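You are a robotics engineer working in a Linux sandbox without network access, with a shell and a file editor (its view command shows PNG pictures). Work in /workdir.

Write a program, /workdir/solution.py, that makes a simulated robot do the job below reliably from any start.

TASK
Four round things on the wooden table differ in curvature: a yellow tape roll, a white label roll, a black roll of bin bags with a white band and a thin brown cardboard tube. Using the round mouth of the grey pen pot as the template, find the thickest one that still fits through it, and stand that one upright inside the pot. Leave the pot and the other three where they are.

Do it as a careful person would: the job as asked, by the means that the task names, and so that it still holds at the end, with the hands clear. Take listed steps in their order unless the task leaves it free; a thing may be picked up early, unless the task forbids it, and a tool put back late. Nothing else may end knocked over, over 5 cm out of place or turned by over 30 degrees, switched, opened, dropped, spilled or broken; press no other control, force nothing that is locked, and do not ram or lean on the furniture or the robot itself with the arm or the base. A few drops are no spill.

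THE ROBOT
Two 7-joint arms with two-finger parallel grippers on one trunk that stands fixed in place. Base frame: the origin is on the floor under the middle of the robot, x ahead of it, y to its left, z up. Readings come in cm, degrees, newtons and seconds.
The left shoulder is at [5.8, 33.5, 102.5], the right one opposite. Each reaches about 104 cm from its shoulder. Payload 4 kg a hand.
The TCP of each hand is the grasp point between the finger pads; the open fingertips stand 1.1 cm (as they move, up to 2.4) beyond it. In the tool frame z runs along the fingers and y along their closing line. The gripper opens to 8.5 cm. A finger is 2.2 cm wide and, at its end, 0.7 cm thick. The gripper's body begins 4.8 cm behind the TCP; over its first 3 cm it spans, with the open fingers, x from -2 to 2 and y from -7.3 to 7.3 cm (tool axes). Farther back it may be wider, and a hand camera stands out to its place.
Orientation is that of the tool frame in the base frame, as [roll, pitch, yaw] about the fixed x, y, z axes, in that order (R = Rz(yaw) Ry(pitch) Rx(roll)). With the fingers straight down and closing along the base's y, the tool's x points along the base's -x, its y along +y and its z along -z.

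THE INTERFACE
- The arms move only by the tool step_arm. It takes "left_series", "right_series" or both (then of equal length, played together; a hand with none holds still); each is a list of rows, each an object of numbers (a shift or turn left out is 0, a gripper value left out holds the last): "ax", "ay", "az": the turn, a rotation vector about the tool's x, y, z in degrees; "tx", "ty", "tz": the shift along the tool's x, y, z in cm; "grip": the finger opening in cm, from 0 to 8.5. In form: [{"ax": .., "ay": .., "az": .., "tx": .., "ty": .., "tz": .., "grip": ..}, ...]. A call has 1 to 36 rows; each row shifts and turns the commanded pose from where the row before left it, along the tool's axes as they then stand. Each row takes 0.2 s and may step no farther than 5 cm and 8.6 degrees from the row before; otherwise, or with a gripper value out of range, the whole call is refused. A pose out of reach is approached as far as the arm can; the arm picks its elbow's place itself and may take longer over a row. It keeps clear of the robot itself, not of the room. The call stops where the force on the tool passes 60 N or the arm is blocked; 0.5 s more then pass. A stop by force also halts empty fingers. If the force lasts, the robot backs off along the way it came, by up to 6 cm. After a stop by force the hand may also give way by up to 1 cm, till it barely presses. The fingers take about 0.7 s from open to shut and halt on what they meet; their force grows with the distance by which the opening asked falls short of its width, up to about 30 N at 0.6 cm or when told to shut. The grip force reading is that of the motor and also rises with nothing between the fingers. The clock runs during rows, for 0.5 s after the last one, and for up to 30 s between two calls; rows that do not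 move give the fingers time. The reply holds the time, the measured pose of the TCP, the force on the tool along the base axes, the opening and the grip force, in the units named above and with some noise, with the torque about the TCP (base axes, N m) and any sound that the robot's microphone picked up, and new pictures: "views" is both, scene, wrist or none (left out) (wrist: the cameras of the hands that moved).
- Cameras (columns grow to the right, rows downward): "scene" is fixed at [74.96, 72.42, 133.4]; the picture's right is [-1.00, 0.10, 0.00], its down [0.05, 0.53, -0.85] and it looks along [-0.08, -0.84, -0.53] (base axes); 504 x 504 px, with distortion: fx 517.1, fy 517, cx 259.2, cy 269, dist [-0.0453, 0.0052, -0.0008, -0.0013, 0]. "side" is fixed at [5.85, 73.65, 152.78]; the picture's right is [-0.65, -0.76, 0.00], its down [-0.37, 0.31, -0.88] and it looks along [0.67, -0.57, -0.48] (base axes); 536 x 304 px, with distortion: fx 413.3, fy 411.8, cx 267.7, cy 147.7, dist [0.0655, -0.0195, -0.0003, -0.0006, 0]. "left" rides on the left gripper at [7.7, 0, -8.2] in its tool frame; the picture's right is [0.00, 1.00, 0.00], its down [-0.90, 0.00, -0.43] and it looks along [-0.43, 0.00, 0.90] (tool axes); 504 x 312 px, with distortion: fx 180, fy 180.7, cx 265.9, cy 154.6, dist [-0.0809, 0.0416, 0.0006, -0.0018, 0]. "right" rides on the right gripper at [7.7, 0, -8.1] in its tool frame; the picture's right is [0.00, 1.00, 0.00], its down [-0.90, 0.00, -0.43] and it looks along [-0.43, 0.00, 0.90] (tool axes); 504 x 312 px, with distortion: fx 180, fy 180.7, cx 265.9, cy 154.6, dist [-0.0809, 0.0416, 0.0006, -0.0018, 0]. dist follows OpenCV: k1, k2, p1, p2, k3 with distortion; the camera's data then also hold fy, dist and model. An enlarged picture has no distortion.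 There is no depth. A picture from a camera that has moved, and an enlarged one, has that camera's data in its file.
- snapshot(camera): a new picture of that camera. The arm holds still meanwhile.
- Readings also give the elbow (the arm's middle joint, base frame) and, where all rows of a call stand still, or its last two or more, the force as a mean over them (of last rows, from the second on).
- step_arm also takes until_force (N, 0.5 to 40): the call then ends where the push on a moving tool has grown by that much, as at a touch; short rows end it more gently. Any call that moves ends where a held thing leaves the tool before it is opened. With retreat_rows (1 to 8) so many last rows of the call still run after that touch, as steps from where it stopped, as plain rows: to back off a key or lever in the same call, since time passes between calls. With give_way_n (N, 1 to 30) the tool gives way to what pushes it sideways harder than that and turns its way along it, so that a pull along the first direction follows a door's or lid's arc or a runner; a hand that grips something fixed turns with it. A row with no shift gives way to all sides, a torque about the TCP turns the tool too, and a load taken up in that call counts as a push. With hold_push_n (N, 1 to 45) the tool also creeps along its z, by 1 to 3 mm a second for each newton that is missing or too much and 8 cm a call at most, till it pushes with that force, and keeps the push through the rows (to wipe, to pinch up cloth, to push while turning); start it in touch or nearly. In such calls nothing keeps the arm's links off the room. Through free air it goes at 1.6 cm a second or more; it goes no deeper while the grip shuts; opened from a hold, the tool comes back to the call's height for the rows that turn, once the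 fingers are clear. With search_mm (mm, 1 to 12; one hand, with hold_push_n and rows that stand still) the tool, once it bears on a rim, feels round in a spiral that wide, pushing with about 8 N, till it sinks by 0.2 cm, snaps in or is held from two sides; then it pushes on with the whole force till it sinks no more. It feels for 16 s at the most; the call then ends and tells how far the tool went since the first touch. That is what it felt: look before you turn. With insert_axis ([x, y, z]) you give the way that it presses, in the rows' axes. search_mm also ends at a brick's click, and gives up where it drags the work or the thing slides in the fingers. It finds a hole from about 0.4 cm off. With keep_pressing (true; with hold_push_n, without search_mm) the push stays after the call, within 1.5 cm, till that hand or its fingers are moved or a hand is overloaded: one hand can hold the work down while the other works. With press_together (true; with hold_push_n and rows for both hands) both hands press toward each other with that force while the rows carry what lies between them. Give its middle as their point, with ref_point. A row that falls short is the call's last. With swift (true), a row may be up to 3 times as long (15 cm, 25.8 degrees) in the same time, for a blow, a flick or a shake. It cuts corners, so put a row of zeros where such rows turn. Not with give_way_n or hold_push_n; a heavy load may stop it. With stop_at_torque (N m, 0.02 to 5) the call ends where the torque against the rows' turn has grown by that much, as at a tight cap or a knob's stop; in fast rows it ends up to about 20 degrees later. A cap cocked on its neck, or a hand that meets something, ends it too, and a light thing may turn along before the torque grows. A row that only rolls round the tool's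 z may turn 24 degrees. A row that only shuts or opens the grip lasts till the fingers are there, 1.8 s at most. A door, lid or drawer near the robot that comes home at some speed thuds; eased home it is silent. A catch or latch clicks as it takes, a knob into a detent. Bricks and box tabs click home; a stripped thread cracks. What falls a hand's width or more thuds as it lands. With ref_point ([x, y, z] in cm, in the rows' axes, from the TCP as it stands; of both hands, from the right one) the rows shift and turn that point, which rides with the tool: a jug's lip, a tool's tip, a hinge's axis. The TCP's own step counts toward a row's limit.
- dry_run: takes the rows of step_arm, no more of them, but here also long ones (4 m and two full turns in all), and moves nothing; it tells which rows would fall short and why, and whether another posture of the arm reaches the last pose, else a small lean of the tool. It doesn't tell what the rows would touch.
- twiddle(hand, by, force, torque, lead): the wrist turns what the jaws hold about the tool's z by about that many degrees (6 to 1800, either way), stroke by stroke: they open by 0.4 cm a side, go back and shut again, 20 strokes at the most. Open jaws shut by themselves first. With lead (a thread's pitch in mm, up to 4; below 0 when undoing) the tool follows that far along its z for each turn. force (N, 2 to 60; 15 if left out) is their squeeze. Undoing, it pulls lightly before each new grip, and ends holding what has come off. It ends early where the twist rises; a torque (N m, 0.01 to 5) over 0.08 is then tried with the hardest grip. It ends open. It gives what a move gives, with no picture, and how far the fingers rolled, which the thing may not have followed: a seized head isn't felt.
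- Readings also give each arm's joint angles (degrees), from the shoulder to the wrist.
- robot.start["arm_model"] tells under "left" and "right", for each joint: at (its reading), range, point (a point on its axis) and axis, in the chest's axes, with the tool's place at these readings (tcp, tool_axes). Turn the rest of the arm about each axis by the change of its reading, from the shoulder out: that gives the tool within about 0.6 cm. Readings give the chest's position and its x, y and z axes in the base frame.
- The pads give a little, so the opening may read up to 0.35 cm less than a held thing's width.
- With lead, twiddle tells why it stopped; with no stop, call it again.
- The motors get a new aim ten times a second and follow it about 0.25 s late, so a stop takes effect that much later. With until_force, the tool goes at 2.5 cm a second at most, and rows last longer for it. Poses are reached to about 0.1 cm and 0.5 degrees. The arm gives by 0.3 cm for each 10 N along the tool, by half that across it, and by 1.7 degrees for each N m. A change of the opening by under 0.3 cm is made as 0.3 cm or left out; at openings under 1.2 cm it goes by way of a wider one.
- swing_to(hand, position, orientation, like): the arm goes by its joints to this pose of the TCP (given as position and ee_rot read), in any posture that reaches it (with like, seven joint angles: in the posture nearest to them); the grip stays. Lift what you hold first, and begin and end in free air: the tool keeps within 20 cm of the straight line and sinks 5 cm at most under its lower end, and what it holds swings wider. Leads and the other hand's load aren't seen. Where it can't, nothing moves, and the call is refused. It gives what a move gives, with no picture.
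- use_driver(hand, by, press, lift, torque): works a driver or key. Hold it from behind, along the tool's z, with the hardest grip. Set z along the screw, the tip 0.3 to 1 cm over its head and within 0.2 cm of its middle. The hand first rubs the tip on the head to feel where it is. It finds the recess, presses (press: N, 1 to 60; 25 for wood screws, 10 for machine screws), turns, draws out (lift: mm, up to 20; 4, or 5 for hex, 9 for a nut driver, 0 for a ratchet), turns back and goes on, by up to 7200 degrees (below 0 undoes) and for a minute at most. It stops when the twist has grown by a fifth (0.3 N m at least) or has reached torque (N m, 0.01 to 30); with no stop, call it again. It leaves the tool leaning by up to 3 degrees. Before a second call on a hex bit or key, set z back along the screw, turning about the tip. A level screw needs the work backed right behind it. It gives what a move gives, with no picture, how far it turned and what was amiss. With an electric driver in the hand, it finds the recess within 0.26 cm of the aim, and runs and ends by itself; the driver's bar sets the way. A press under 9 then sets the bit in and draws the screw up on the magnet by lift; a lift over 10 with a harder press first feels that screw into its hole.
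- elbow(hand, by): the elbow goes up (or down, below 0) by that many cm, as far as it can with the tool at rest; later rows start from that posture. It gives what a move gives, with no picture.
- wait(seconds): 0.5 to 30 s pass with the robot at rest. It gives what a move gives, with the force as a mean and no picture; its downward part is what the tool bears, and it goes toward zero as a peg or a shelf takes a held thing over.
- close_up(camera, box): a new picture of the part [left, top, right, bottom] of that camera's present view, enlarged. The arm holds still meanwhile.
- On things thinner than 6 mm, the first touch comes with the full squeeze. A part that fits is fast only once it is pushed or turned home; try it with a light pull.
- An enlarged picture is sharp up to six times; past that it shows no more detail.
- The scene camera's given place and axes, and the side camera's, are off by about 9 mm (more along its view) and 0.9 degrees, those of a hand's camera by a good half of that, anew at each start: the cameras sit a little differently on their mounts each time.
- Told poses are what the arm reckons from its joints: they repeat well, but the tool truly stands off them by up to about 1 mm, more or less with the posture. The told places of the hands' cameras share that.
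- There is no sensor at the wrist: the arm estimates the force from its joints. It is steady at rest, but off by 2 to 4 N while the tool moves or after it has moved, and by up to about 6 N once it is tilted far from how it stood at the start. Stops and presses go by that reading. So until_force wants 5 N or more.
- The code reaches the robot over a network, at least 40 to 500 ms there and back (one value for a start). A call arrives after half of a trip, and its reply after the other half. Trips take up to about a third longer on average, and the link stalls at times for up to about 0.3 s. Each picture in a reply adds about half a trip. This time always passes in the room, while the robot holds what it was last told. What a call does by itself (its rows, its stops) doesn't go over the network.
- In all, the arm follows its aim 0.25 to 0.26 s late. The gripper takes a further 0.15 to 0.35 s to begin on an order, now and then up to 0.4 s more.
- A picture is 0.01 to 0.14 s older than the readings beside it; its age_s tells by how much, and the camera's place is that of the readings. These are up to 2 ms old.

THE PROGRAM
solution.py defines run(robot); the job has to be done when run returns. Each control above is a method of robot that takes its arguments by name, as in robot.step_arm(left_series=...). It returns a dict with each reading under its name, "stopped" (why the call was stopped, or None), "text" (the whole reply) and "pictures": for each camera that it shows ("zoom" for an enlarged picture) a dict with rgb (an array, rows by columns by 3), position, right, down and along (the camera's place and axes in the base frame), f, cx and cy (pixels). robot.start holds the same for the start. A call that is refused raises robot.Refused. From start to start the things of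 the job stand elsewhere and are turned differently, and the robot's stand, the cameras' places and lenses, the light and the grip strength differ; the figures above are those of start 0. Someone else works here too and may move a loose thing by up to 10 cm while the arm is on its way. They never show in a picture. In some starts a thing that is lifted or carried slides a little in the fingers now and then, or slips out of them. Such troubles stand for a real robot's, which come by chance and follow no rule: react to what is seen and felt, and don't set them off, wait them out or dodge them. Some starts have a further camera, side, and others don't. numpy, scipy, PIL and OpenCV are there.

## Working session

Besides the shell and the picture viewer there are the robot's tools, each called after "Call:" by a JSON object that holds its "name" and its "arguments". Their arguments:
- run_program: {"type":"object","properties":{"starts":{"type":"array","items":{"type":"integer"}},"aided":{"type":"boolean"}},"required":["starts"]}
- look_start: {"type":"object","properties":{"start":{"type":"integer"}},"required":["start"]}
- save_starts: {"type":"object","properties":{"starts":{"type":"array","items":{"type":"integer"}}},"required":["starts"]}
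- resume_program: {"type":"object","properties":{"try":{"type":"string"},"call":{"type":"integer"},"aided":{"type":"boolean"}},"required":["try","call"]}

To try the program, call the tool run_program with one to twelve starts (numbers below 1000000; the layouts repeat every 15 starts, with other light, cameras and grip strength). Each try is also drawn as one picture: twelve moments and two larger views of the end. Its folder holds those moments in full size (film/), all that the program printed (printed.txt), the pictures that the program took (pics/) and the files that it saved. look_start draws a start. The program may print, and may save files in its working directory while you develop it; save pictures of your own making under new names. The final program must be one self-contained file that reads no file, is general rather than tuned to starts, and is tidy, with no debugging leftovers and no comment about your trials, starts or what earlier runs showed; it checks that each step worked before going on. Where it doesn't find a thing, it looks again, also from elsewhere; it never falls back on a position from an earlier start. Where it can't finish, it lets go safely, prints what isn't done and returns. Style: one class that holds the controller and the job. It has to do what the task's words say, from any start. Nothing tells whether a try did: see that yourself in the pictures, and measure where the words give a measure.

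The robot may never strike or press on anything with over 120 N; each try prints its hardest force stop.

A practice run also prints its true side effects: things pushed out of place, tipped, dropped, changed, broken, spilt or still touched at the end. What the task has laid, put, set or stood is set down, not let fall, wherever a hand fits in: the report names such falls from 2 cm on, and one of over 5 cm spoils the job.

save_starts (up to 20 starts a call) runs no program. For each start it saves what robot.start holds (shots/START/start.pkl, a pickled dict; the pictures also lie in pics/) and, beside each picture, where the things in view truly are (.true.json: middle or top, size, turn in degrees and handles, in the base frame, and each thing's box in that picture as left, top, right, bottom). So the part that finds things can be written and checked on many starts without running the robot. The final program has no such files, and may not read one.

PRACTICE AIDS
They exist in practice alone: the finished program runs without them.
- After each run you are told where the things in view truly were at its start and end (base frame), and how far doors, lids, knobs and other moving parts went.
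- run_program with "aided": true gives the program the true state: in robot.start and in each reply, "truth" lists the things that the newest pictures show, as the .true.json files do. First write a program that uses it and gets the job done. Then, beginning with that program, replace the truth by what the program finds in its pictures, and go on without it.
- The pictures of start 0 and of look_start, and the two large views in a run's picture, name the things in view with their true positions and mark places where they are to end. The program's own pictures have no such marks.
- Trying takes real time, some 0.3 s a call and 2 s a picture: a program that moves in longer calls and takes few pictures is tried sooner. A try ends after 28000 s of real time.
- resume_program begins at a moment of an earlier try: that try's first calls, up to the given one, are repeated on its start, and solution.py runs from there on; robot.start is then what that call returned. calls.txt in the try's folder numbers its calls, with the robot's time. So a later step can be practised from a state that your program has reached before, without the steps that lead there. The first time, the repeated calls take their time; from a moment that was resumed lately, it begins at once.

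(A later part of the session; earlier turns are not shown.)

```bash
                raise RuntimeError("the roll is no longer where it was")
            self.things[self.chosen] = roll
            if speed > 3 and self.watch_others():
                raise RuntimeError("one of the things has been moved")
            goal = position + roll.centre - planned.centre
            if np.linalg.norm(goal - self.pose(hand)[0]) > 0.3:
                self.move(hand, (goal, axes), speed=speed)
        self.set_fingers(0.0)
        self.take_as_held(changed(roll, axis=roll.axis * np.sign(roll.axis @ axes[:, 0])))
        if not self.holds_roll():
            raise RuntimeError("the fingers did not close on the roll")

    def holding_pose(self, spot, height, heading=None):
        """The tool pose at which the held roll is upright with its foot at this spot and height."""
        axes = self.pose(self.worker)[1]
        axes = turn(np.cross(self.roll.axis, UP), np.degrees(np.arccos(min(1.0, self.roll.axis[2])))) @ axes
        if heading is not None:
            axes = turn(UP, heading - bearing(axes[:, 2])) @ axes
        return at_height(spot, height) - axes @ foot(self.held), axes

    def carry(self, plan):
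        """Take the roll low over the table and round the other things, in legs with a look after each."""
        hand, shoulder = self.worker, self.arms[self.worker].shoulder
        self.lift(CARRY_HEIGHT)
        for _ in range(8):
            route = self.route(hand, foot(self.roll), plan.spot)
            position, axes = self.pose(hand)
            skew = wrap(bearing(axes[:, 2]) - bearing(position - shoulder))
            if route.covered[-1] < 1.5 and abs(plan.skew - skew) < 5:
                return
            height = self.table + CARRY_HEIGHT
            if not route.open:
                height = max(thing.centre[2] + half_height(thing) for thing in self.others) + RIM_CLEARANCE
            if height - foot(self.roll)[2] > 1.5:
                self.lift(height - foot(self.roll)[2])
            count = int(np.ceil(len(route.spots) / np.ceil(route.covered[-1] / 25 + 0.01)))
            headings = bearing(route.spots - shoulder[:2]) + np.linspace(skew, plan.skew, len(route.spots))
            self.move(hand, *[self.holding_pose(spot, height, heading)
                              for spot, heading in zip(route.spots[1:count], headings[1:])], speed=9.0)
            self.watch_held()
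            self.watch_others()
        raise RuntimeError("the roll did not get to its place")

    def bring_over_pot(self):
        """Raise the roll above the rim and line its foot up with the mouth."""
        for _ in range(8):
            pot = self.things["pot"]
            rim = pot.centre[2] + pot.length / 2
            off = level_distance(foot(self.roll), pot.centre)
            if off < 0.3 and tilt(self.roll) < 2:
                return
            if foot(self.roll)[2] < rim + (0.7 if off < 1.5 else RIM_CLEARANCE - 1):
                self.lift(rim + RIM_CLEARANCE - foot(self.roll)[2])
                self.watch_others()
            else:
                self.move(self.worker, self.holding_pose(pot.centre, foot(self.roll)[2]), speed=10.0)
            self.watch_pot()
            self.watch_held()
        raise RuntimeError("the roll could not be lined up with the mouth")

    def lower(self, spot):
        """Lower the upright roll until it bears; tell if its foot got down to the table's level."""
        for _ in range(3):
            before = foot(self.roll)[2]
            self.play(self.worker, [self.holding_pose(spot, self.table - 0.5)], 4.0, until_force=7)
            self.watch_held()
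            if foot(self.roll)[2] < self.table + 0.9:
                return True
            if before - foot(self.roll)[2] < 0.5:
                break
        return False

    def stand_in_pot(self):
        for _ in range(3):
            self.bring_over_pot()
            if self.lower(self.things["pot"].centre):
                return
            self.lift(2.0)
            self.watch_pot()
            self.watch_held()
        raise RuntimeError("the roll does not go down into the pot")

    def stand_on_table(self, spot):
        for _ in range(3):
            if tilt(self.roll) < 2 and level_distance(foot(self.roll), spot) < 1:
                break
            self.move(self.worker, self.holding_pose(spot, self.table + CARRY_HEIGHT), speed=8.0)
            self.watch_held()
        if not self.lower(spot):
            raise RuntimeError("the roll does not go down onto the table")

    def right_roll(self, plan):
        """Lift the lying roll a little and turn it upright."""
        self.lift(plan.positions[3][2] - plan.positions[2][2])
        self.move(self.worker, *zip(plan.positions[4:-3], plan.axes[4:-3]), speed=12.0)
        self.watch_held()

    def put_down(self):
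        """Set down a roll that is still held after a step went wrong."""
        position, axes = self.pose(self.worker)
        roll = self.roll
        if level_distance(foot(roll), self.things["pot"].centre) > 1 or foot(roll)[2] > self.table + self.things["pot"].length:
            position = position + at_height(self.free_spot(roll.centre, 0.7) - roll.centre[:2], 0)
            self.play(self.worker, [(position, axes)], 6.0)
        drop = roll.centre[2] - half_height(roll) - self.table + 0.5
        self.play(self.worker, [(position - drop * UP, axes)], 4.0, until_force=7)

    def withdraw(self):
        """Open the working hand and take it back and up, clear of everything."""
        if self.worker is None:
            return
        if self.held is not None:
            self.things[self.chosen], self.held = self.roll, None
            self.set_fingers(OPEN)
        position, axes = self.pose(self.worker)
        if position[2] < self.table + HOVER_HEIGHT - 1:
            hover, stand_off, _ = self.way_in(position, axes)
            self.play(self.worker, [(stand_off, axes)], 8.0)
            self.move(self.worker, (hover, axes))
        if self.opening(self.worker) < OPEN - 0.3:
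            self.set_fingers(OPEN)

    def handle_roll(self, dropped_at):
        """One handling: stand the roll in the pot, or up again, or where the other hand reaches it."""
        if tilt(self.roll) > 20:
            plan = self.plan_righting(dropped_at)
        else:
            plan = self.plan_carry() or self.plan_carry(self.free_spot(np.array([78.0, 0.0]), 0.5))
        if plan is None:
            raise RuntimeError("neither hand can take the roll where it is")
        self.grasp(plan)
        if tilt(self.roll) > 20:
            self.right_roll(plan)
        else:
            self.carry(plan)
        if plan.spot is None:
            self.stand_in_pot()
        else:
            self.stand_on_table(plan.spot)

    def attempt(self, step, *arguments):
        """Run a step; if it goes wrong, say why and tell so."""
        try:
            step(*arguments)
        except (RuntimeError, self.robot.Refused) as trouble:
            print(f"Setback: {trouble}.")
            return False
        return True

    def run(self):
        if self.attempt(self.survey) and self.attempt(self.choose):
            left_at = self.roll.centre
            for _ in range(12):
                if not self.attempt(self.handle_roll, left_at) and self.holds_roll():
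                    self.attempt(self.put_down)
                if self.held is not None:
                    left_at = foot(self.roll)
                self.attempt(self.withdraw)
                if not self.attempt(self.find_roll):
                    break
                if self.roll_is_potted():
                    print(f"Done: the {KINDS[self.chosen].name} stands upright in the pot.")
                    return
        print("Not done: nothing has been stood in the pot.")


def run(robot):
    PotFitter(robot).run()
E
cat > dev/debug_tail.py <<'E'


# ---- development instrumentation
import pickle as _pk, traceback as _tb, time as _tm
_LOG=[]; _DBG=[]; _TRUTH={}
def _fmt(x):
    if isinstance(x,Record) and hasattr(x,'centre'): return f"<{x.kind} {x.centre.round(2)} tilt {tilt(x):.1f} head {bearing(x.axis):.0f}>"
    if isinstance(x,Record) and hasattr(x,'worth'): return f"<plan {x.hand} worth {x.worth:.1f} grasp {x.positions[2].round(1)} z {x.axes[2][:,2].round(2)} end z {x.axes[-1][:,2].round(2)} swivel {x.swivel} flip {x.flip} spot {x.spot} skew {getattr(x,'skew',None)}>"
    if isinstance(x,(bool,np.bool_,str,float,int)) or x is None: return str(x)
    if isinstance(x,np.ndarray) and x.size<4: return str(x.round(2))
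    return '.'
def _wrap(name):
    f=getattr(PotFitter,name)
    def g(self,*a,**k):
        _DBG.append(f"> {name} {' '.join(_fmt(x) for x in a)}")
        try: r=f(self,*a,**k)
        except Exception as e:
            _DBG.append(f"! {name} {e!r}"); raise
        extra=''
        if name=='watch_held': extra=_fmt(self.roll)+f" in tool {self.held.centre.round(2)} TRUE {_TRUTH.get('roll of bin bags')}"
        if name=='survey':
            extra=f"table {self.table:.2f} "+' '.join(_fmt(b)+f" {2*b.radius:.2f}x{b.length:.2f}" for b in self.things.values())+str({h:v.round(2) for h,v in self.fixes.items()})+f" TRUE {_TRUTH}"
            _pk.dump({k:v for k,v in vars(self).items() if k not in('robot','wide','readings')},open('state.pkl','wb'))
        if r is not None or extra or name=='confirm': _DBG.append(f"< {name} {_fmt(r)} {extra}")
        return r
    setattr(PotFitter,name,g)
for _n in 'survey confirm watch_held find_roll plan_carry plan_righting grasp carry bring_over_pot lower stand_on_table right_roll put_down withdraw lift'.split():
    if hasattr(PotFitter,_n): _wrap(_n)
_call=PotFitter.call
def _c(self,control,**a):
    try: r=_call(self,control,**a)
    except Exception as e:
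        _DBG.append(f"! {control} {e!r}"); raise
    rr=dict(r); rr['pictures']={c:{**p,'rgb':cv2.imencode('.jpg',p['rgb'],[cv2.IMWRITE_JPEG_QUALITY,97,cv2.IMWRITE_JPEG_SAMPLING_FACTOR,0x111111])[1]} for c,p in r.get('pictures',{}).items()}
    _LOG.append((control,rr))
    for t in r.get('truth') or []:
        if 'centre' in t and t['name'] in ('roll of bin bags','pen pot','empty roll core','packing tape roll','label roll'): _TRUTH[t['name']]=(t['centre'],t['tilt'])
    if control not in('snapshot','close_up','dry_run'):
        h=a.get('hand') or ('left' if 'left_series' in a else 'right' if 'right_series' in a else self.worker or 'left')
        _DBG.append(f"  #{len(_LOG)-1} {control} {h} t={r['t']} {r[h+'_position']} q={np.round(r[h+'_joint angles']).astype(int).tolist()} F={r[h+'_contact_force']} w={r[h+'_width']} {(r['stopped'] or '')[:75]} {[l for l in r['text'].splitlines() if 'sound' in l or 'thud' in l or 'heard' in l] or ''}")
    return r
PotFitter.call=_c
_run=run
def run(robot):
    _LOG.append(('start',{k:v for k,v in robot.start.items() if k!='pictures'}))
    try: (globals().get('_custom') or _run)(robot)
    except Exception:
        _DBG.append(_tb.format_exc()); print(_tb.format_exc()[-600:])
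    finally:
        _pk.dump(_LOG,open('log.pkl','wb')); open('dbg.txt','w').write('\n'.join(_DBG)+'\n')
E
cat > dev/build.sh <<'E'
#!/bin/sh
# usage: build.sh [final | extra files...]
cd /workdir; cat src/[a-z]_*.py > dev/sol.py
if [ "$1" = final ]; then cp dev/sol.py solution.py; else cat dev/sol.py dev/debug_tail.py "$@" > solution.py; fi
python3 -c "import sys; sys.dont_write_bytecode=True; sys.path.insert(0,'/workdir'); import solution"
E
dev/build.sh; python3 dev/t_spot.py 005 | grep start
cat > dev/t_plan.py <<'E'
import sys,time,pickle,json,glob; sys.path.insert(0,'/workdir/dev')
from sol import *
np.set_printoptions(precision=1,suppress=True,linewidth=170)
def job_for(i):
    s=pickle.load(open(f'/workdir/shots/{i}/start.pkl','rb')); d={}
    for f in glob.glob(f'/workdir/shots/{i}/pics/*.true.json'):
        for t in json.load(open(f))['things']: d[t['name']]=t
    j=PotFitter(Record(start=s)); j.table=75.4; j.chosen='bags'; j.mouth=7.5
    t=d['empty roll core']; c=np.array(t['centre']); R=turn(UP,t['yaw']+90)
    B=lambda k,c,r,l,a=UP: Record(kind=k,centre=np.array(c,float),radius=r,length=l,axis=a)
    j.things={'bags':B('bags',d['roll of bin bags']['centre'],2.6,19),'pot':B('pot',at_height(d['pen pot'].get('centre') or d['pen pot']['top'],80.3),4,9.8),
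      'tube':B('tube',c,1.55,8,R[:,0]),'tape':B('tape',c+R@[37,4.8,.8],5.4,4.8),'labels':B('labels',c+R@[37,-10.2,2.4],4.1,8)}
    j.table_corners=cv2.convexHull(np.array([(c+R@[x,y,0])[:2] for x in(-9,58) for y in(-65,55)],np.float32))[:,0].astype(float)
    return j
if __name__=='__main__':
  for i in range(15):
    j=job_for(i); t=time.time(); p=j.plan_carry(); sh=j.arms[p.hand].shoulder
    q=joint_angles(j.arms[p.hand],p.positions,p.axes,0,True); r=j.route(p.hand,j.roll.centre,None); g,e=room_round(r.spots,[b for b in j.others if b.kind!='pot'],j.table_corners)
    print(i,'%.1fs'%(time.time()-t),p.hand,'worth %.1f pitch %.0f skew %.0f %.0f'%(p.worth,np.degrees(np.arcsin(-p.axes[0][2,2])),wrap(bearing(p.axes[2][:,2])-bearing(p.positions[2]-sh)),p.skew),level_distance(p.positions[[2,-5,-3]],sh),q[2].round(),'route %.0f gap %.1f edge %.1f'%(r.covered[-1],g.min()-2.6,e.min()),r.open,'clear %.1f'%hand_clearance(p.positions,p.axes,8.5,j.others))
E
python3 dev/t_plan.py
```

```text
005_start1 0.5s bags 0.88 0.5 | labels 0.90 0.6 | pot 1.01 0.4 | tape 0.94 0.3 | tube 1.01 0.5 |
005_start6 0.4s bags 0.97 1.7 | labels 0.83 1.6 | pot 1.01 1.2 | tape 0.68 3.4 | tube 1.01 1.7 |
005_start7 0.5s bags 0.97 1.3 | labels 0.95 1.2 | pot 1.01 1.4 | tape 0.85 1.2 | tube 1.01 0.9 |
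005_start8 0.5s bags 0.95 0.7 | labels 0.83 1.2 | pot 1.01 0.7 | tape 0.92 0.8 | tube 1.01 0.5 |
005_start9 0.4s bags 0.92 1.2 | labels 0.92 0.9 | pot 1.01 0.5 | tape 0.80 0.9 | tube 0.99 1.8 |
005_start10 0.5s bags 0.98 1.1 | labels 0.88 0.6 | pot 1.01 0.4 | tape 0.94 1.3 | tube 1.01 0.6 |
005_start11 0.4s bags 0.96 1.2 | labels 0.73 2.5 | pot 0.90 1.9 | tape 0.88 -1.0 | tube 0.99 2.1 |
005_start12 0.5s bags 0.95 1.2 | labels 0.77 1.8 | pot 1.00 0.4 | tape 0.78 1.7 | tube 1.01 0.6 |
005_start13 0.5s bags 0.97 0.9 | labels 0.78 0.5 | pot 1.01 0.5 | tape 0.89 0.3 | tube 1.00 1.2 |
005_start14 0.5s bags 0.99 0.6 | labels 0.84 0.5 | pot 1.01 0.5 | tape 0.94 1.0 | tube 1.01 0.6 |
005_start15 0.4s bags 0.88 1.9 | labels 0.70 2.3 | pot 1.01 1.4 | tape 0.88 1.7 | tube 1.01 0.7 |
005_start17 0.5s bags 0.91 2.1 | labels 0.78 1.5 | pot 1.01 0.6 | tape 0.79 0.7 | tube 0.97 1.4 |
0 0.1s left worth 1.3 pitch 5 skew -15 0 [98.7 89.3 87.6] [ 16.  84.   0.  35.  45. -31. -38.] route 13 gap 4.0 edge 28.8 True clear 2.6
1 0.1s left worth 14.3 pitch 20 skew -45 -30 [62.6 87.3 88. ] [-25.  52.   0. 102.  82. -64. -27.] route 41 gap 10.0 edge 8.6 True clear 2.8
2 0.1s left worth 9.8 pitch 5 skew 0 -15 [88.6 90.7 94.1] [ 13.  69.   0.  75.   0. -49.   0.] route 38 gap 7.0 edge 20.1 True clear 2.6
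3 0.1s right worth 18.2 pitch 5 skew 0 0 [88.9 88.7 85.9] [ 37.  69.   0.  74.   0. -49.   0.] route 1 gap 15.1 edge 24.5 True clear 2.5
4 0.1s left worth 15.2 pitch 20 skew -45 -30 [69.  84.9 87.7] [-24.  56.   0.  90.  84. -61. -37.] route 38 gap 11.1 edge 20.2 True clear 2.8
5 0.1s left worth 18.2 pitch 5 skew 0 0 [87.5 85.8 84.7] [  1.  68.   0.  78.   0. -51.   0.] route 8 gap 6.4 edge 26.9 True clear 2.5
6 0.1s right worth 19.4 pitch 10 skew 0 0 [87.  84.6 81.4] [ 23.  65.   0.  79.   0. -44.   0.] route 6 gap 9.6 edge 28.0 True clear 2.8
7 0.1s left worth 14.1 pitch 15 skew -15 -30 [79.1 87.9 93. ] [ -5.  58.   0.  93.  31. -49. -15.] route 41 gap 10.2 edge 25.0 True clear 3.0
8 0.1s right worth 17.1 pitch 20 skew 30 30 [92.1 83.  79.7] [ 29.  74.   0.  43.  89. -39. -72.] route 44 gap 10.8 edge 14.7 True clear 2.8
9 0.1s right worth 15.2 pitch 20 skew 30 45 [88.7 77.7 67.6] [  3.  69.   0.  56.  80. -40. -60.] route 11 gap 6.7 edge 18.3 True clear 2.8
10 0.1s right worth 18.9 pitch 10 skew 0 0 [83.3 83.8 82. ] [ 39.  62.   0.  88.   0. -50.   0.] route 37 gap 9.4 edge 11.0 True clear 2.8
11 0.1s right worth 12.8 pitch 20 skew 45 60 [68.1 64.9 54.3] [ 12.  55.   0.  91.  83. -62. -35.] route 48 gap 8.2 edge 3.7 True clear 2.9
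12 0.1s right worth 18.2 pitch 5 skew 0 0 [92.  88.4 87.9] [ 29.  72.   0.  66.   0. -43.   0.] route 18 gap 10.6 edge 25.6 True clear 2.6
13 0.1s right worth 8.0 pitch 5 skew 15 0 [97.  84.2 84.3] [ 23.  80.   0.  43.  40. -35. -33.] route 45 gap 8.8 edge 24.4 True clear 2.6
14 0.1s right worth 14.8 pitch 20 skew 45 45 [72.8 70.4 64.5] [ -7.  59.   0.  81.  85. -60. -43.] route 4 gap 13.2 edge 21.2 True clear 1.7
```

```bash
cd /workdir && ls && wc -l src/* dev/*.py && cat src/a_head.py src/b_vision.py
```

```text
dev
pics
runs
shots
solution.py
src
start0
   130 src/a_head.py
   376 src/b_vision.py
   109 src/c_plan.py
   584 src/d_job.py
   134 dev/aided1.py
   157 dev/aided2.py
    17 dev/data.py
    50 dev/debug_tail.py
     7 dev/draw.py
    17 dev/mont.py
  1199 dev/sol.py
    19 dev/t_plan.py
    26 dev/t_spot.py
    13 dev/tile.py
  2838 total
"""Stand the thickest round thing that fits through the pen pot's mouth upright in the pot.

Both hand cameras measure the mouth and the four things by fitting cylinders to their outlines.
One hand then takes the chosen thing near its upper end while the other hand's camera watches
it, so that a slide in the fingers is corrected and a dropped thing is found and taken again.
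Lengths are in cm, angles in degrees, places in the base frame.
"""
import itertools
from types import SimpleNamespace as Record

import cv2
import numpy as np
from scipy import ndimage
from scipy.spatial.transform import Rotation

UP = np.array([0.0, 0.0, 1.0])
SIDE = {"left": 1, "right": -1}
OTHER = {"left": "right", "right": "left"}

# How the things look. The rough radius and length only shape the search; both are measured.
# "tint" is how far a thing's colour stands off the wood's.
KINDS = {
    "bags": Record(name="roll of bin bags", radius=2.5, length=19.0, tint=0.8, bevel=0.25),
    "labels": Record(name="label roll", radius=4.0, length=8.0, tint=0.9, bevel=0.0),
    "pot": Record(name="pen pot", radius=4.0, length=10.0, tint=0.6, bevel=0.0),
    "tape": Record(name="tape roll", radius=5.5, length=5.0, tint=0.2, bevel=0.0),
    "tube": Record(name="cardboard tube", radius=1.5, length=8.0, tint=0.35, bevel=0.0),
}
BAND = (-0.186, 0.186)      # the white band's edges, in lengths from the middle of the bag roll
USUAL_TABLE_HEIGHT = 75.0   # where the search for the table top begins

OPEN = 8.5
GRIP_DEPTH = 5.0            # from the roll's upper end down to the finger pads
STAND_OFF = 10.0            # from the grasp back to the last look
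HOVER_HEIGHT = 33.0         # over the table, where the arm may swing freely
CARRY_HEIGHT = 4.5          # of the carried roll's foot over the table
RIM_CLEARANCE = 4.0         # of its foot over the pot's rim
BESIDE_POT = 4.0            # gap to the pot while the roll is raised


# ---------------------------------------------------------------------------- geometry

def unit(vector):
    return vector / np.maximum(np.linalg.norm(vector, axis=-1, keepdims=True), 1e-9)


def ramp(values, zero, one):
    return np.clip((values - zero) / (one - zero), 0.0, 1.0)


def wrap(degrees):
    return (degrees + 180.0) % 360.0 - 180.0


def turn(axis, degrees):
    return Rotation.from_rotvec(np.radians(degrees) * unit(np.asarray(axis, float))).as_matrix()


def direction(heading, rise=0.0):
    heading, rise = np.broadcast_arrays(np.radians(heading), np.radians(rise))
    return np.stack([np.cos(heading) * np.cos(rise), np.sin(heading) * np.cos(rise), np.sin(rise)], axis=-1)


def bearing(vector):
    return np.degrees(np.arctan2(vector[..., 1], vector[..., 0]))


def level_distance(first, second):
    return np.linalg.norm(first[..., :2] - second[..., :2], axis=-1)


def at_height(spot, height):
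    return np.array([spot[0], spot[1], height])


def tool_axes(heading, pitch, camera_on_top=True):
    """Tool axes with the fingers `pitch` below the horizon and a level closing line."""
    z = direction(heading, -pitch)
    x = direction(heading, 90.0 - pitch) * (1 if camera_on_top else -1)
    return np.stack([x, np.cross(z, x), z], axis=-1)


def across(axis):
    """Two unit vectors square to an axis and to each other."""
    first = unit(np.cross(axis, UP if abs(axis[2]) < 0.9 else [1.0, 0.0, 0.0]))
    return first, np.cross(axis, first)


def changed(record, **fields):
    return Record(**{**vars(record), **fields})


def tilt(body):
    return np.degrees(np.arccos(min(1.0, abs(body.axis[2]))))


def foot(body):
    return body.centre - body.axis * body.length / 2


def half_height(body):
    return abs(body.axis[2]) * body.length / 2 + np.hypot(*body.axis[:2]) * body.radius


def gap_to(body, points):
    """Distance of points from a solid cylinder."""
    offsets = points - body.centre
    along = offsets @ body.axis
    radial = np.linalg.norm(offsets - along[..., None] * body.axis, axis=-1)
    return np.hypot(np.maximum(np.abs(along) - body.length / 2, 0), np.maximum(radial - body.radius, 0))


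def hand_boxes(opening):
    """The hand as boxes (low corner, high corner) in the tool frame; the camera comes last."""
    half = opening / 2
    tip = 1.1 + np.interp(opening, [0.0, 5.0, 7.0, 8.5], [1.3, 1.0, 0.55, 0.0])
    boxes = []
    for sign in (1, -1):
        for x, y, z in ((1.1, (half, half + 0.8), (tip - 3.8, tip)),
                        (2.0, (half - 0.5, half + 3.1), (-9.0, tip - 3.8))):
            low, high = sorted(sign * np.array(y))
            boxes.append([[-x, low, z[0]], [x, high, z[1]]])
    boxes += [[[-2.0, -4.3, -9.5], [2.0, 4.3, -4.8]],
              [[-3.9, -4.0, -34.0], [3.9, 4.0, -9.5]],
              [[-5.8, -2.0, -12.0], [-2.0, 2.0, -8.0]],
              [[3.8, -4.7, -17.5], [8.6, 4.7, -13.8]],
              [[4.0, -1.8, -13.0], [10.0, 1.8, -7.8]]]
    return np.array(boxes)


# ---------------------------------------------------------------------------- pictures

def make_view(picture, hand, hands):
    """A picture with its camera and its colours relative to the wood; None if it shows no wood."""
    rgb = cv2.GaussianBlur(picture["rgb"].astype(np.float32), (0, 0), 0.8)
    red, green, blue = np.moveaxis(rgb, -1, 0)
    pale = 2 * blue / (red + green + 1)
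    wood = (pale < 0.3) & (red > 30) & (green < 0.85 * red)
    if wood.sum() < 400:
        return None
    tone = np.median(rgb[wood], axis=0)
    tint = (blue - red * tone[2] / tone[0] + 0.5 * (green - red * tone[1] / tone[0])) / tone[0]
    return Record(
        hand=hand, hands=hands, position=np.array(picture["position"], float),
        axes=unit(np.array([picture["right"], picture["down"], picture["along"]], float)),
        focal=np.array([picture["f"], picture.get("fy", picture["f"])]),
        middle=np.array([picture["cx"], picture["cy"]]),
        dist=np.array(picture.get("dist", np.zeros(5)), float), size=np.array(red.shape[::-1]),
        pale=pale - np.median(pale[wood]), light=red / tone[0], tint=tint)


def remounted(view, fix):
    """The view with its camera shifted (cm) and turned (degrees) along its own axes."""
    axes = Rotation.from_rotvec(np.radians(fix[3:])).as_matrix().T @ view.axes
    return changed(view, position=view.position + fix[:3] @ view.axes, axes=axes)


def project(view, points):
    local = (points - view.position) @ view.axes.T
    depth = np.maximum(local[..., 2], 0.5)
    x, y = local[..., 0] / depth, local[..., 1] / depth
    k1, k2, p1, p2, k3 = view.dist
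    r2 = np.minimum(x * x + y * y, 4.0)
    gain = 1 + r2 * (k1 + r2 * (k2 + r2 * k3))
    bent = [x * gain + 2 * p1 * x * y + p2 * (r2 + 2 * x * x),
            y * gain + 2 * p2 * x * y + p1 * (r2 + 2 * y * y)]
    return np.stack(bent, axis=-1) * view.focal + view.middle


def sample(image, pixels):
    return ndimage.map_coordinates(image, [pixels[..., 1], pixels[..., 0]], order=1, mode="nearest")


def in_picture(view, pixels):
    return np.all((pixels > 2) & (pixels < view.size - 3), axis=-1)


def in_sight(view, points):
    """Which points lie in the picture with neither hand in front of them."""
    seen = in_picture(view, project(view, points))
    for hand, (position, axes, opening) in view.hands.items():
        boxes = hand_boxes(opening)[:-1 if hand == view.hand else None] + [[-0.3], [0.3]]
        eye = (view.position - position) @ axes
        rays = (points - view.position) @ axes + 1e-9
        reach = (boxes - eye)[None] / rays[:, None, None]
        enter, leave = reach.min(axis=2).max(axis=-1), reach.max(axis=2).min(axis=-1)
        seen &= ~np.any((enter < leave) & (leave > 0) & (enter < 1), axis=1)
    return seen


def surface_points(body, eye, angles, heights, radii):
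    """Points on a cylinder, with angles (radians) counted from the side that faces the eye."""
    toward = eye - body.centre
    front = unit(toward - (toward @ body.axis)[..., None] * body.axis)[..., None, :]
    ring = np.cos(angles)[:, None] * front + np.sin(angles)[:, None] * np.cross(body.axis, front)
    return body.centre[..., None, :] + np.outer(heights * body.length, body.axis) + radii[:, None] * ring


def skin(body, rings=2):
    """Points all round a cylinder."""
    angles, heights = np.meshgrid(np.arange(16) * np.pi / 8, np.linspace(-0.5, 0.5, rings))
    return surface_points(body, body.centre + across(body.axis)[0], angles.ravel(), heights.ravel(),
                          np.full(angles.size, body.radius))


# ---------------------------------------------------------------------------- coarse search

def colour_classes(view):
    """How well each pixel suits each material, from 0 to 1."""
    lit = ramp(view.light, 0.33, 0.5)
    wood = ramp(view.pale, 0.16, 0.08) * ramp(view.light, 0.25, 0.4)
    solid = cv2.morphologyEx((wood > 0.5).astype(np.uint8), cv2.MORPH_OPEN, np.ones((5, 5)))
    parts, count = ndimage.label(solid)
    table = np.zeros(wood.shape, np.float32)
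    if count:
        rows, columns = np.nonzero(parts == 1 + np.argmax(np.bincount(parts.ravel())[1:]))
        cv2.fillConvexPoly(table, cv2.convexHull(np.column_stack([columns, rows])), 1.0)
    return {
        "table": table,
        "near a thing": ndimage.maximum_filter(ramp(view.tint, 0.15, 0.35), 11),
        "wood": wood,
        "black": ramp(view.light, 0.5, 0.3),
        "white": ramp(view.pale, 0.35, 0.6) * ramp(view.tint, 0.25, 0.7),
        "hole": ramp(view.tint, 1.0, 0.5),
        "bright": ramp(view.pale, 0.4, 0.6) * ramp(view.tint, 0.2, 1.4),
        "grey": ramp(view.pale, 0.5, 0.75) * lit,
        "mesh": ramp(view.pale, 0.05, 0.25) * lit,
        "yellow": ramp(view.tint, 0.05, 0.15) * ramp(view.pale, 0.5, 0.35) * lit,
        "card": ramp(view.pale, 0.15, 0.35) * ramp(view.pale, 0.85, 0.65) * ramp(view.light, 0.25, 0.45),
    }


def pattern(kind):
    """Patches that show a kind: (material, angles, heights in lengths, distance in radii)."""
    front, wide, ring = (-30, 0, 30), (-50, -25, 0, 25, 50), range(0, 360, 45)
    ground = [("wood", (-90, -45, 0, 45, 90), (-0.5,), 1.4), ("table", (-90, -135), (-0.3, 0), 1),
              ("table", (90, 135), (-0.3, 0), 1), ("table", (180,), (-0.3, 0), 1)]
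    return {
        "bags": [("black", front, (-0.42, -0.3), 1), ("white", front, (-0.1, 0, 0.1), 1),
                 ("black", front, (0.3, 0.42), 1), ("wood", (-90, 90), (-0.35, 0, 0.35), 1.6)],
        "labels": [("bright", wide, (-0.3, 0, 0.3), 1), ("bright", ring, (0.5,), 0.65),
                   ("hole", (0,), (0.5,), 0), *ground],
        "pot": [("grey", ring, (-0.46,), 0.6), ("mesh", ring, (0.5,), 0.85), *ground],
        "tape": [("yellow", wide, (-0.2, 0.2), 1), ("yellow", ring, (0.5,), 0.87),
                 ("card", (150, 180, 210), (0.2,), 0.7), *ground],
        "tube": [("card", (0,), (-0.35, -0.15, 0, 0.15, 0.35), 1), ("wood", (-90,), (-0.3, 0, 0.3), 2),
                 ("wood", (90,), (-0.3, 0, 0.3), 2), ("wood", (0,), (-0.8, 0.8), 0)],
    }[kind]


def likeness(body, view, classes):
    """How much the view looks like the body, for each of its centres."""
    scores = []
    for material, angles, heights, distance in pattern(body.kind):
        angles, heights = (grid.ravel() for grid in np.meshgrid(np.radians(angles), heights))
        radii = np.full(len(angles), distance * body.radius)
        pixels = project(view, surface_points(body, view.position, angles, heights, radii))
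        scores.append(np.mean(sample(classes[material], pixels) * in_picture(view, pixels), axis=-1))
    return np.prod(np.array(scores) + 0.01, axis=0) ** (1 / min(len(scores), 4))


def table_grid(table):
    x, y = np.meshgrid(np.arange(35.0, 130.0), np.arange(-80.0, 80.0), indexing="ij")
    return np.stack([x, y, np.full_like(x, table)], axis=-1)


def on_table(spots, views, classes):
    pixels = [project(view, spots) for view in views]
    return np.any([(sample(colours["table"], at) > 0.5) & in_picture(view, at)
                   for view, colours, at in zip(views, classes, pixels)], axis=0)


def search(shape, axes, views, classes, table):
    """The place on the table and the axis at which the views look most like the shape."""
    spots = table_grid(table)
    allowed = on_table(spots, views, classes)
    best, best_score = None, 0.0
    for axis in axes:
        body = changed(shape, axis=axis)
        centres = spots + UP * half_height(body)
        total = np.zeros(allowed.shape)
        for view, colours in zip(views, classes):
            chosen = allowed & (sample(colours["near a thing"], project(view, centres)) > 0.5)
            score = np.zeros(allowed.shape)
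            score[chosen] = likeness(changed(body, centre=centres[chosen]), view, colours)
            total += (0.3 * score + 0.7 * ndimage.maximum_filter(score, 3)) / len(views)
        index = np.unravel_index(np.argmax(total), total.shape)
        if total[index] > best_score:
            best, best_score = changed(body, centre=centres[index]), total[index]
    return best, best_score


def spot_things(views, shapes, table, placed=()):
    """Rough poses of the things that the wide views show, apart from those already placed."""
    classes = [colour_classes(view) for view in views]

    def blank(thing):
        for view, colours in zip(views, classes):
            hull = cv2.convexHull(project(view, skin(thing)).round().astype(np.int32))
            for material in ("bright", "grey", "mesh", "yellow", "card"):
                cv2.fillConvexPoly(colours[material], hull, 0.2)
            cv2.fillConvexPoly(colours["wood"], hull, 0.7)

    for body in placed:
        blank(body)
    lying = [direction(heading) for heading in range(0, 180, 10)]
    leaning = [direction(heading, rise) for heading in range(0, 360, 15) for rise in (20, 40, 60, 78)]
    found = {}
    for kind, shape in shapes.items():
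        body, score = search(shape, lying if kind == "tube" else [UP], views, classes, table)
        if kind == "bags" and score < 0.8:
            fallen, fallen_score = search(shape, lying + leaning, views, classes, table)
            if fallen_score > score + 0.08:
                body, score = fallen, fallen_score
        if score > 0.3:
            found[kind] = changed(body, score=score)
            blank(body)
    return found


def table_outline(views, table):
    """The corners of the part of the table top that the views show."""
    spots = table_grid(table).reshape(-1, 3)
    seen = on_table(spots, views, [colour_classes(view) for view in views])
    return cv2.convexHull(spots[seen, :2].astype(np.float32))[:, 0].astype(float)


# ---------------------------------------------------------------------------- outline fit

def outline(body, eye):
    """Where a cylinder's edges show from the eye: angles, heights, radial insets and edge types."""
    toward = eye - body.centre
    along = toward @ body.axis
    half = np.arccos(min(0.99, body.radius / np.linalg.norm(toward - along * body.axis)))
    banded = body.kind == "bags"
    rows = []
    for sign in (1, -1):
        for height in np.linspace(-0.46, 0.46, int(body.length * 1.3)):
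            rows.append((sign * half, height, 0.0, False, banded and not BAND[0] < height < BAND[1]))
        face_shows = sign * along > body.length / 2
        start, stop = (half, 2 * np.pi - half) if face_shows else (-half, half)
        for angle in np.linspace(start, stop, int(body.radius * 5) + 4)[1:-1]:
            rows.append((angle, sign * 0.5, KINDS[body.kind].bevel, True, banded))
    if banded:
        rows += [(angle, height, 0.0, True, False)
                 for height in BAND for angle in np.linspace(-0.7 * half, 0.7 * half, 8)]
    angles, heights, insets, on_arc, black = (np.array(column) for column in zip(*rows))
    return Record(angles=angles, heights=heights, insets=insets, on_arc=on_arc, black=black)


def edge_points(body, eye, edges):
    return surface_points(body, eye, edges.angles, edges.heights, body.radius - edges.insets)


def trace(body, view, slack, play):
    """Find the body's outline in a view, shifted by up to `slack` and each point by `play` more."""
    edges = outline(body, view.position)
    points = edge_points(body, view.position, edges)
    seen = in_sight(view, points)
    if seen.sum() < 12:
        return None
    pixels = project(view, points)
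    ahead = changed(edges, angles=edges.angles + 0.01 * edges.on_arc,
                    heights=edges.heights + 0.01 * ~edges.on_arc)
    tangents = unit(project(view, edge_points(body, view.position, ahead)) - pixels)
    outward = np.where(edges.on_arc[:, None], np.outer(edges.heights, body.axis) * 0.1,
                       0.1 * (points - body.centre - np.outer(edges.heights * body.length, body.axis)))
    normals = tangents[:, ::-1] * [1, -1]
    normals *= np.sign(np.sum(normals * (project(view, points + outward) - pixels), axis=1))[:, None]
    scale = view.focal[0] / np.maximum((points - view.position) @ view.axes[2], 3.0)
    images = ramp(view.tint, 0.03, KINDS[body.kind].tint), ramp(view.light, 0.7, 0.25)

    def step(spots):
        """How clearly the body ends at spots [point, candidate, pixel]."""
        total = 0.0
        for out, weight in ((-2.5, 0.5), (-1, 0.5), (1, -0.45), (2.5, -0.35), (5, -0.2)):
            for aside in (-2, 2):
                at = spots + (out * normals + aside * tangents)[:, None]
                value = np.empty(at.shape[:2])
                for image, chosen in zip(images, (~edges.black, edges.black)):
                    value[chosen] = sample(image, at[chosen])
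                total = total + weight / 2 * value
        return total * in_picture(view, spots)

    if slack:
        span = slack * np.median(scale[seen])
        line = np.linspace(-span, span, 2 * int(min(span / 2, 14)) + 3)
        shifts = np.array(list(itertools.product(line, line)))
        shifts = shifts * (scale / np.median(scale[seen]))[:, None, None]
        pixels = pixels + shifts[:, np.argmax(np.maximum(step(pixels[:, None] + shifts), 0)[seen].sum(axis=0))]
    offsets = np.outer(np.maximum(play * scale, 2.5), np.linspace(-1, 1, 41))
    response = step(pixels[:, None] + offsets[..., None] * normals[:, None])
    peak = np.argmax(response * (1 - 0.2 * np.linspace(-1, 1, 41) ** 2), axis=1)
    rows = np.arange(len(peak))
    good = seen & (response[rows, peak] > 0.3) & (peak > 0) & (peak < 40)
    if good.sum() < 10:
        return None
    found = pixels + offsets[rows, peak][:, None] * normals
    noise = np.hypot(0.8, 0.05 * scale) * np.where((body.kind == "pot") & ~edges.on_arc, 4.0, 1.0)
    return Record(edges=Record(**{key: value[good] for key, value in vars(edges).items()}),
                  pixels=found[good], normals=normals[good], noise=noise[good], expected=seen.sum())


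def misfit(body, view, traced):
    """Distances between the body's outline and the traced one, in units of their noise."""
    pixels = project(view, edge_points(body, view.position, traced.edges))
    return np.sum((pixels - traced.pixels) * traced.normals, axis=1) / traced.noise


def nudged(body, step):
    """The body after a step: three shifts, two tilts, radius and length."""
    first, second = across(body.axis)
    return changed(body, centre=body.centre + step[:3], radius=body.radius + step[5],
                   axis=unit(body.axis + step[3] * first + step[4] * second), length=body.length + step[6])


def solve(terms, size):
    """Gauss-Newton on terms (indices of the unknowns, residual function, whether it has outliers)."""
    unknowns = np.zeros(size)
    for _ in range(6):
        normal, gradient = 1e-6 * np.eye(size), np.zeros(size)
        for indices, residual, robust in terms:
            values = residual(unknowns[indices])
            slopes = np.array([residual(unknowns[indices] + 1e-4 * row) - values
                               for row in np.eye(len(indices))]) / 1e-4
            weights = 0.3 / (1 + (values / 1.5) ** 2) if robust else np.ones(len(values))
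            normal[np.ix_(indices, indices)] += (slopes * weights) @ slopes.T
            gradient[indices] += (slopes * weights) @ values
        unknowns -= np.linalg.solve(normal, gradient)
    return unknowns


def resting(body, level, upright):
    """Residuals that keep a body standing or lying flat on a level."""
    lean = body.axis[:2] if upright else body.axis[2:]
    return np.r_[lean / 0.002, (body.centre[2] - level - (body.length / 2 if upright else body.radius)) / 0.03]


def agreement(body, view):
    """The share of the body's visible outline that the view confirms."""
    traced = trace(body, view, 0, 0.3)
    return 0.0 if traced is None else np.sum(np.abs(misfit(body, view, traced)) < 2.5) / traced.expected


def fit_pose(guess, views, slack, level=None, lean=0.3):
    """Fit a measured body to views; it rests on `level`, or else may tilt by about `lean` radians."""
    body, upright = guess, tilt(guess) < 45
    for shift, play in ((slack, 0.9), (0.5, 0.6), (0, 0.4), (0, 0.25)):
        def moved(step, start=body):
            return nudged(start, np.r_[step, 0, 0])

        def prior(step):
            near = np.r_[(moved(step).centre - guess.centre) / 3.0, (moved(step).axis - guess.axis) / lean]
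            return near if level is None else np.r_[near, resting(moved(step), level, upright)]

        terms = [(np.arange(5), prior, False)]
        for view in views:
            traced = trace(body, view, shift, play)
            if traced:
                terms.append((np.arange(5), lambda step, v=view, t=traced: misfit(moved(step), v, t), True))
        body = moved(solve(terms, 5))
    return body


def fit_scene(bodies, sightings, table):
    """Fit the resting bodies' poses and sizes, the table's height and both camera mounts together.

    `sightings` are pairs of a key of `bodies` and a view as its camera told it.
    """
    bodies, fixes = dict(bodies), {hand: np.zeros(6) for hand in SIDE}
    mount = {hand: 1 + 6 * number + np.arange(6) for number, hand in enumerate(SIDE)}
    place = {key: 13 + 7 * number + np.arange(7) for number, key in enumerate(bodies)}
    for shift, play in ((2.5, 0.9), (1.0, 0.6), (0, 0.4), (0, 0.25)):
        terms = [(np.array([0]), lambda step: step / 5.0, False)]
        for hand in SIDE:
            terms.append((mount[hand], lambda step, h=hand: (fixes[h] + step) / 0.3, False))
        for key, body in bodies.items():
            terms.append((place[key], lambda step: step / [3, 3, 3, 0.3, 0.3, 0.5, 1], False))
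            terms.append((np.r_[place[key], 0], lambda step, b=body:
                          resting(nudged(b, step), table + step[7], tilt(b) < 45), False))
        for key, view in sightings:
            traced = trace(bodies[key], remounted(view, fixes[view.hand]), shift, play)
            if traced:
                terms.append((np.r_[place[key], mount[view.hand]], lambda step, b=bodies[key], v=view, t=traced:
                              misfit(nudged(b, step), remounted(v, fixes[v.hand] + step[7:]), t), True))
        step = solve(terms, 13 + 7 * len(bodies))
        bodies = {key: nudged(body, step[place[key]]) for key, body in bodies.items()}
        fixes = {hand: fixes[hand] + step[mount[hand]] for hand in SIDE}
        table += step[0]
    return bodies, fixes, table


def mouth_diameter(pot, views):
    """The clear width of the pot's mouth: where the solid rim gives way to the mesh behind it."""
    insets = np.arange(-0.1, 1.0, 0.05)
    angles = np.radians(np.r_[50:100:2, -98:-48:2])
    profile = np.zeros(len(insets))
    for view in views:
        for index, inset in enumerate(insets):
            ring = surface_points(pot, view.position, angles, np.full(len(angles), 0.49),
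                                  np.full(len(angles), pot.radius - inset))
            profile[index] += np.mean(np.minimum(sample(view.tint, project(view, ring)), 0.8))
    fall = np.where(insets > 0.1, -np.gradient(profile), 0)
    return 2 * (pot.radius - insets[np.argmax(fall)])
```

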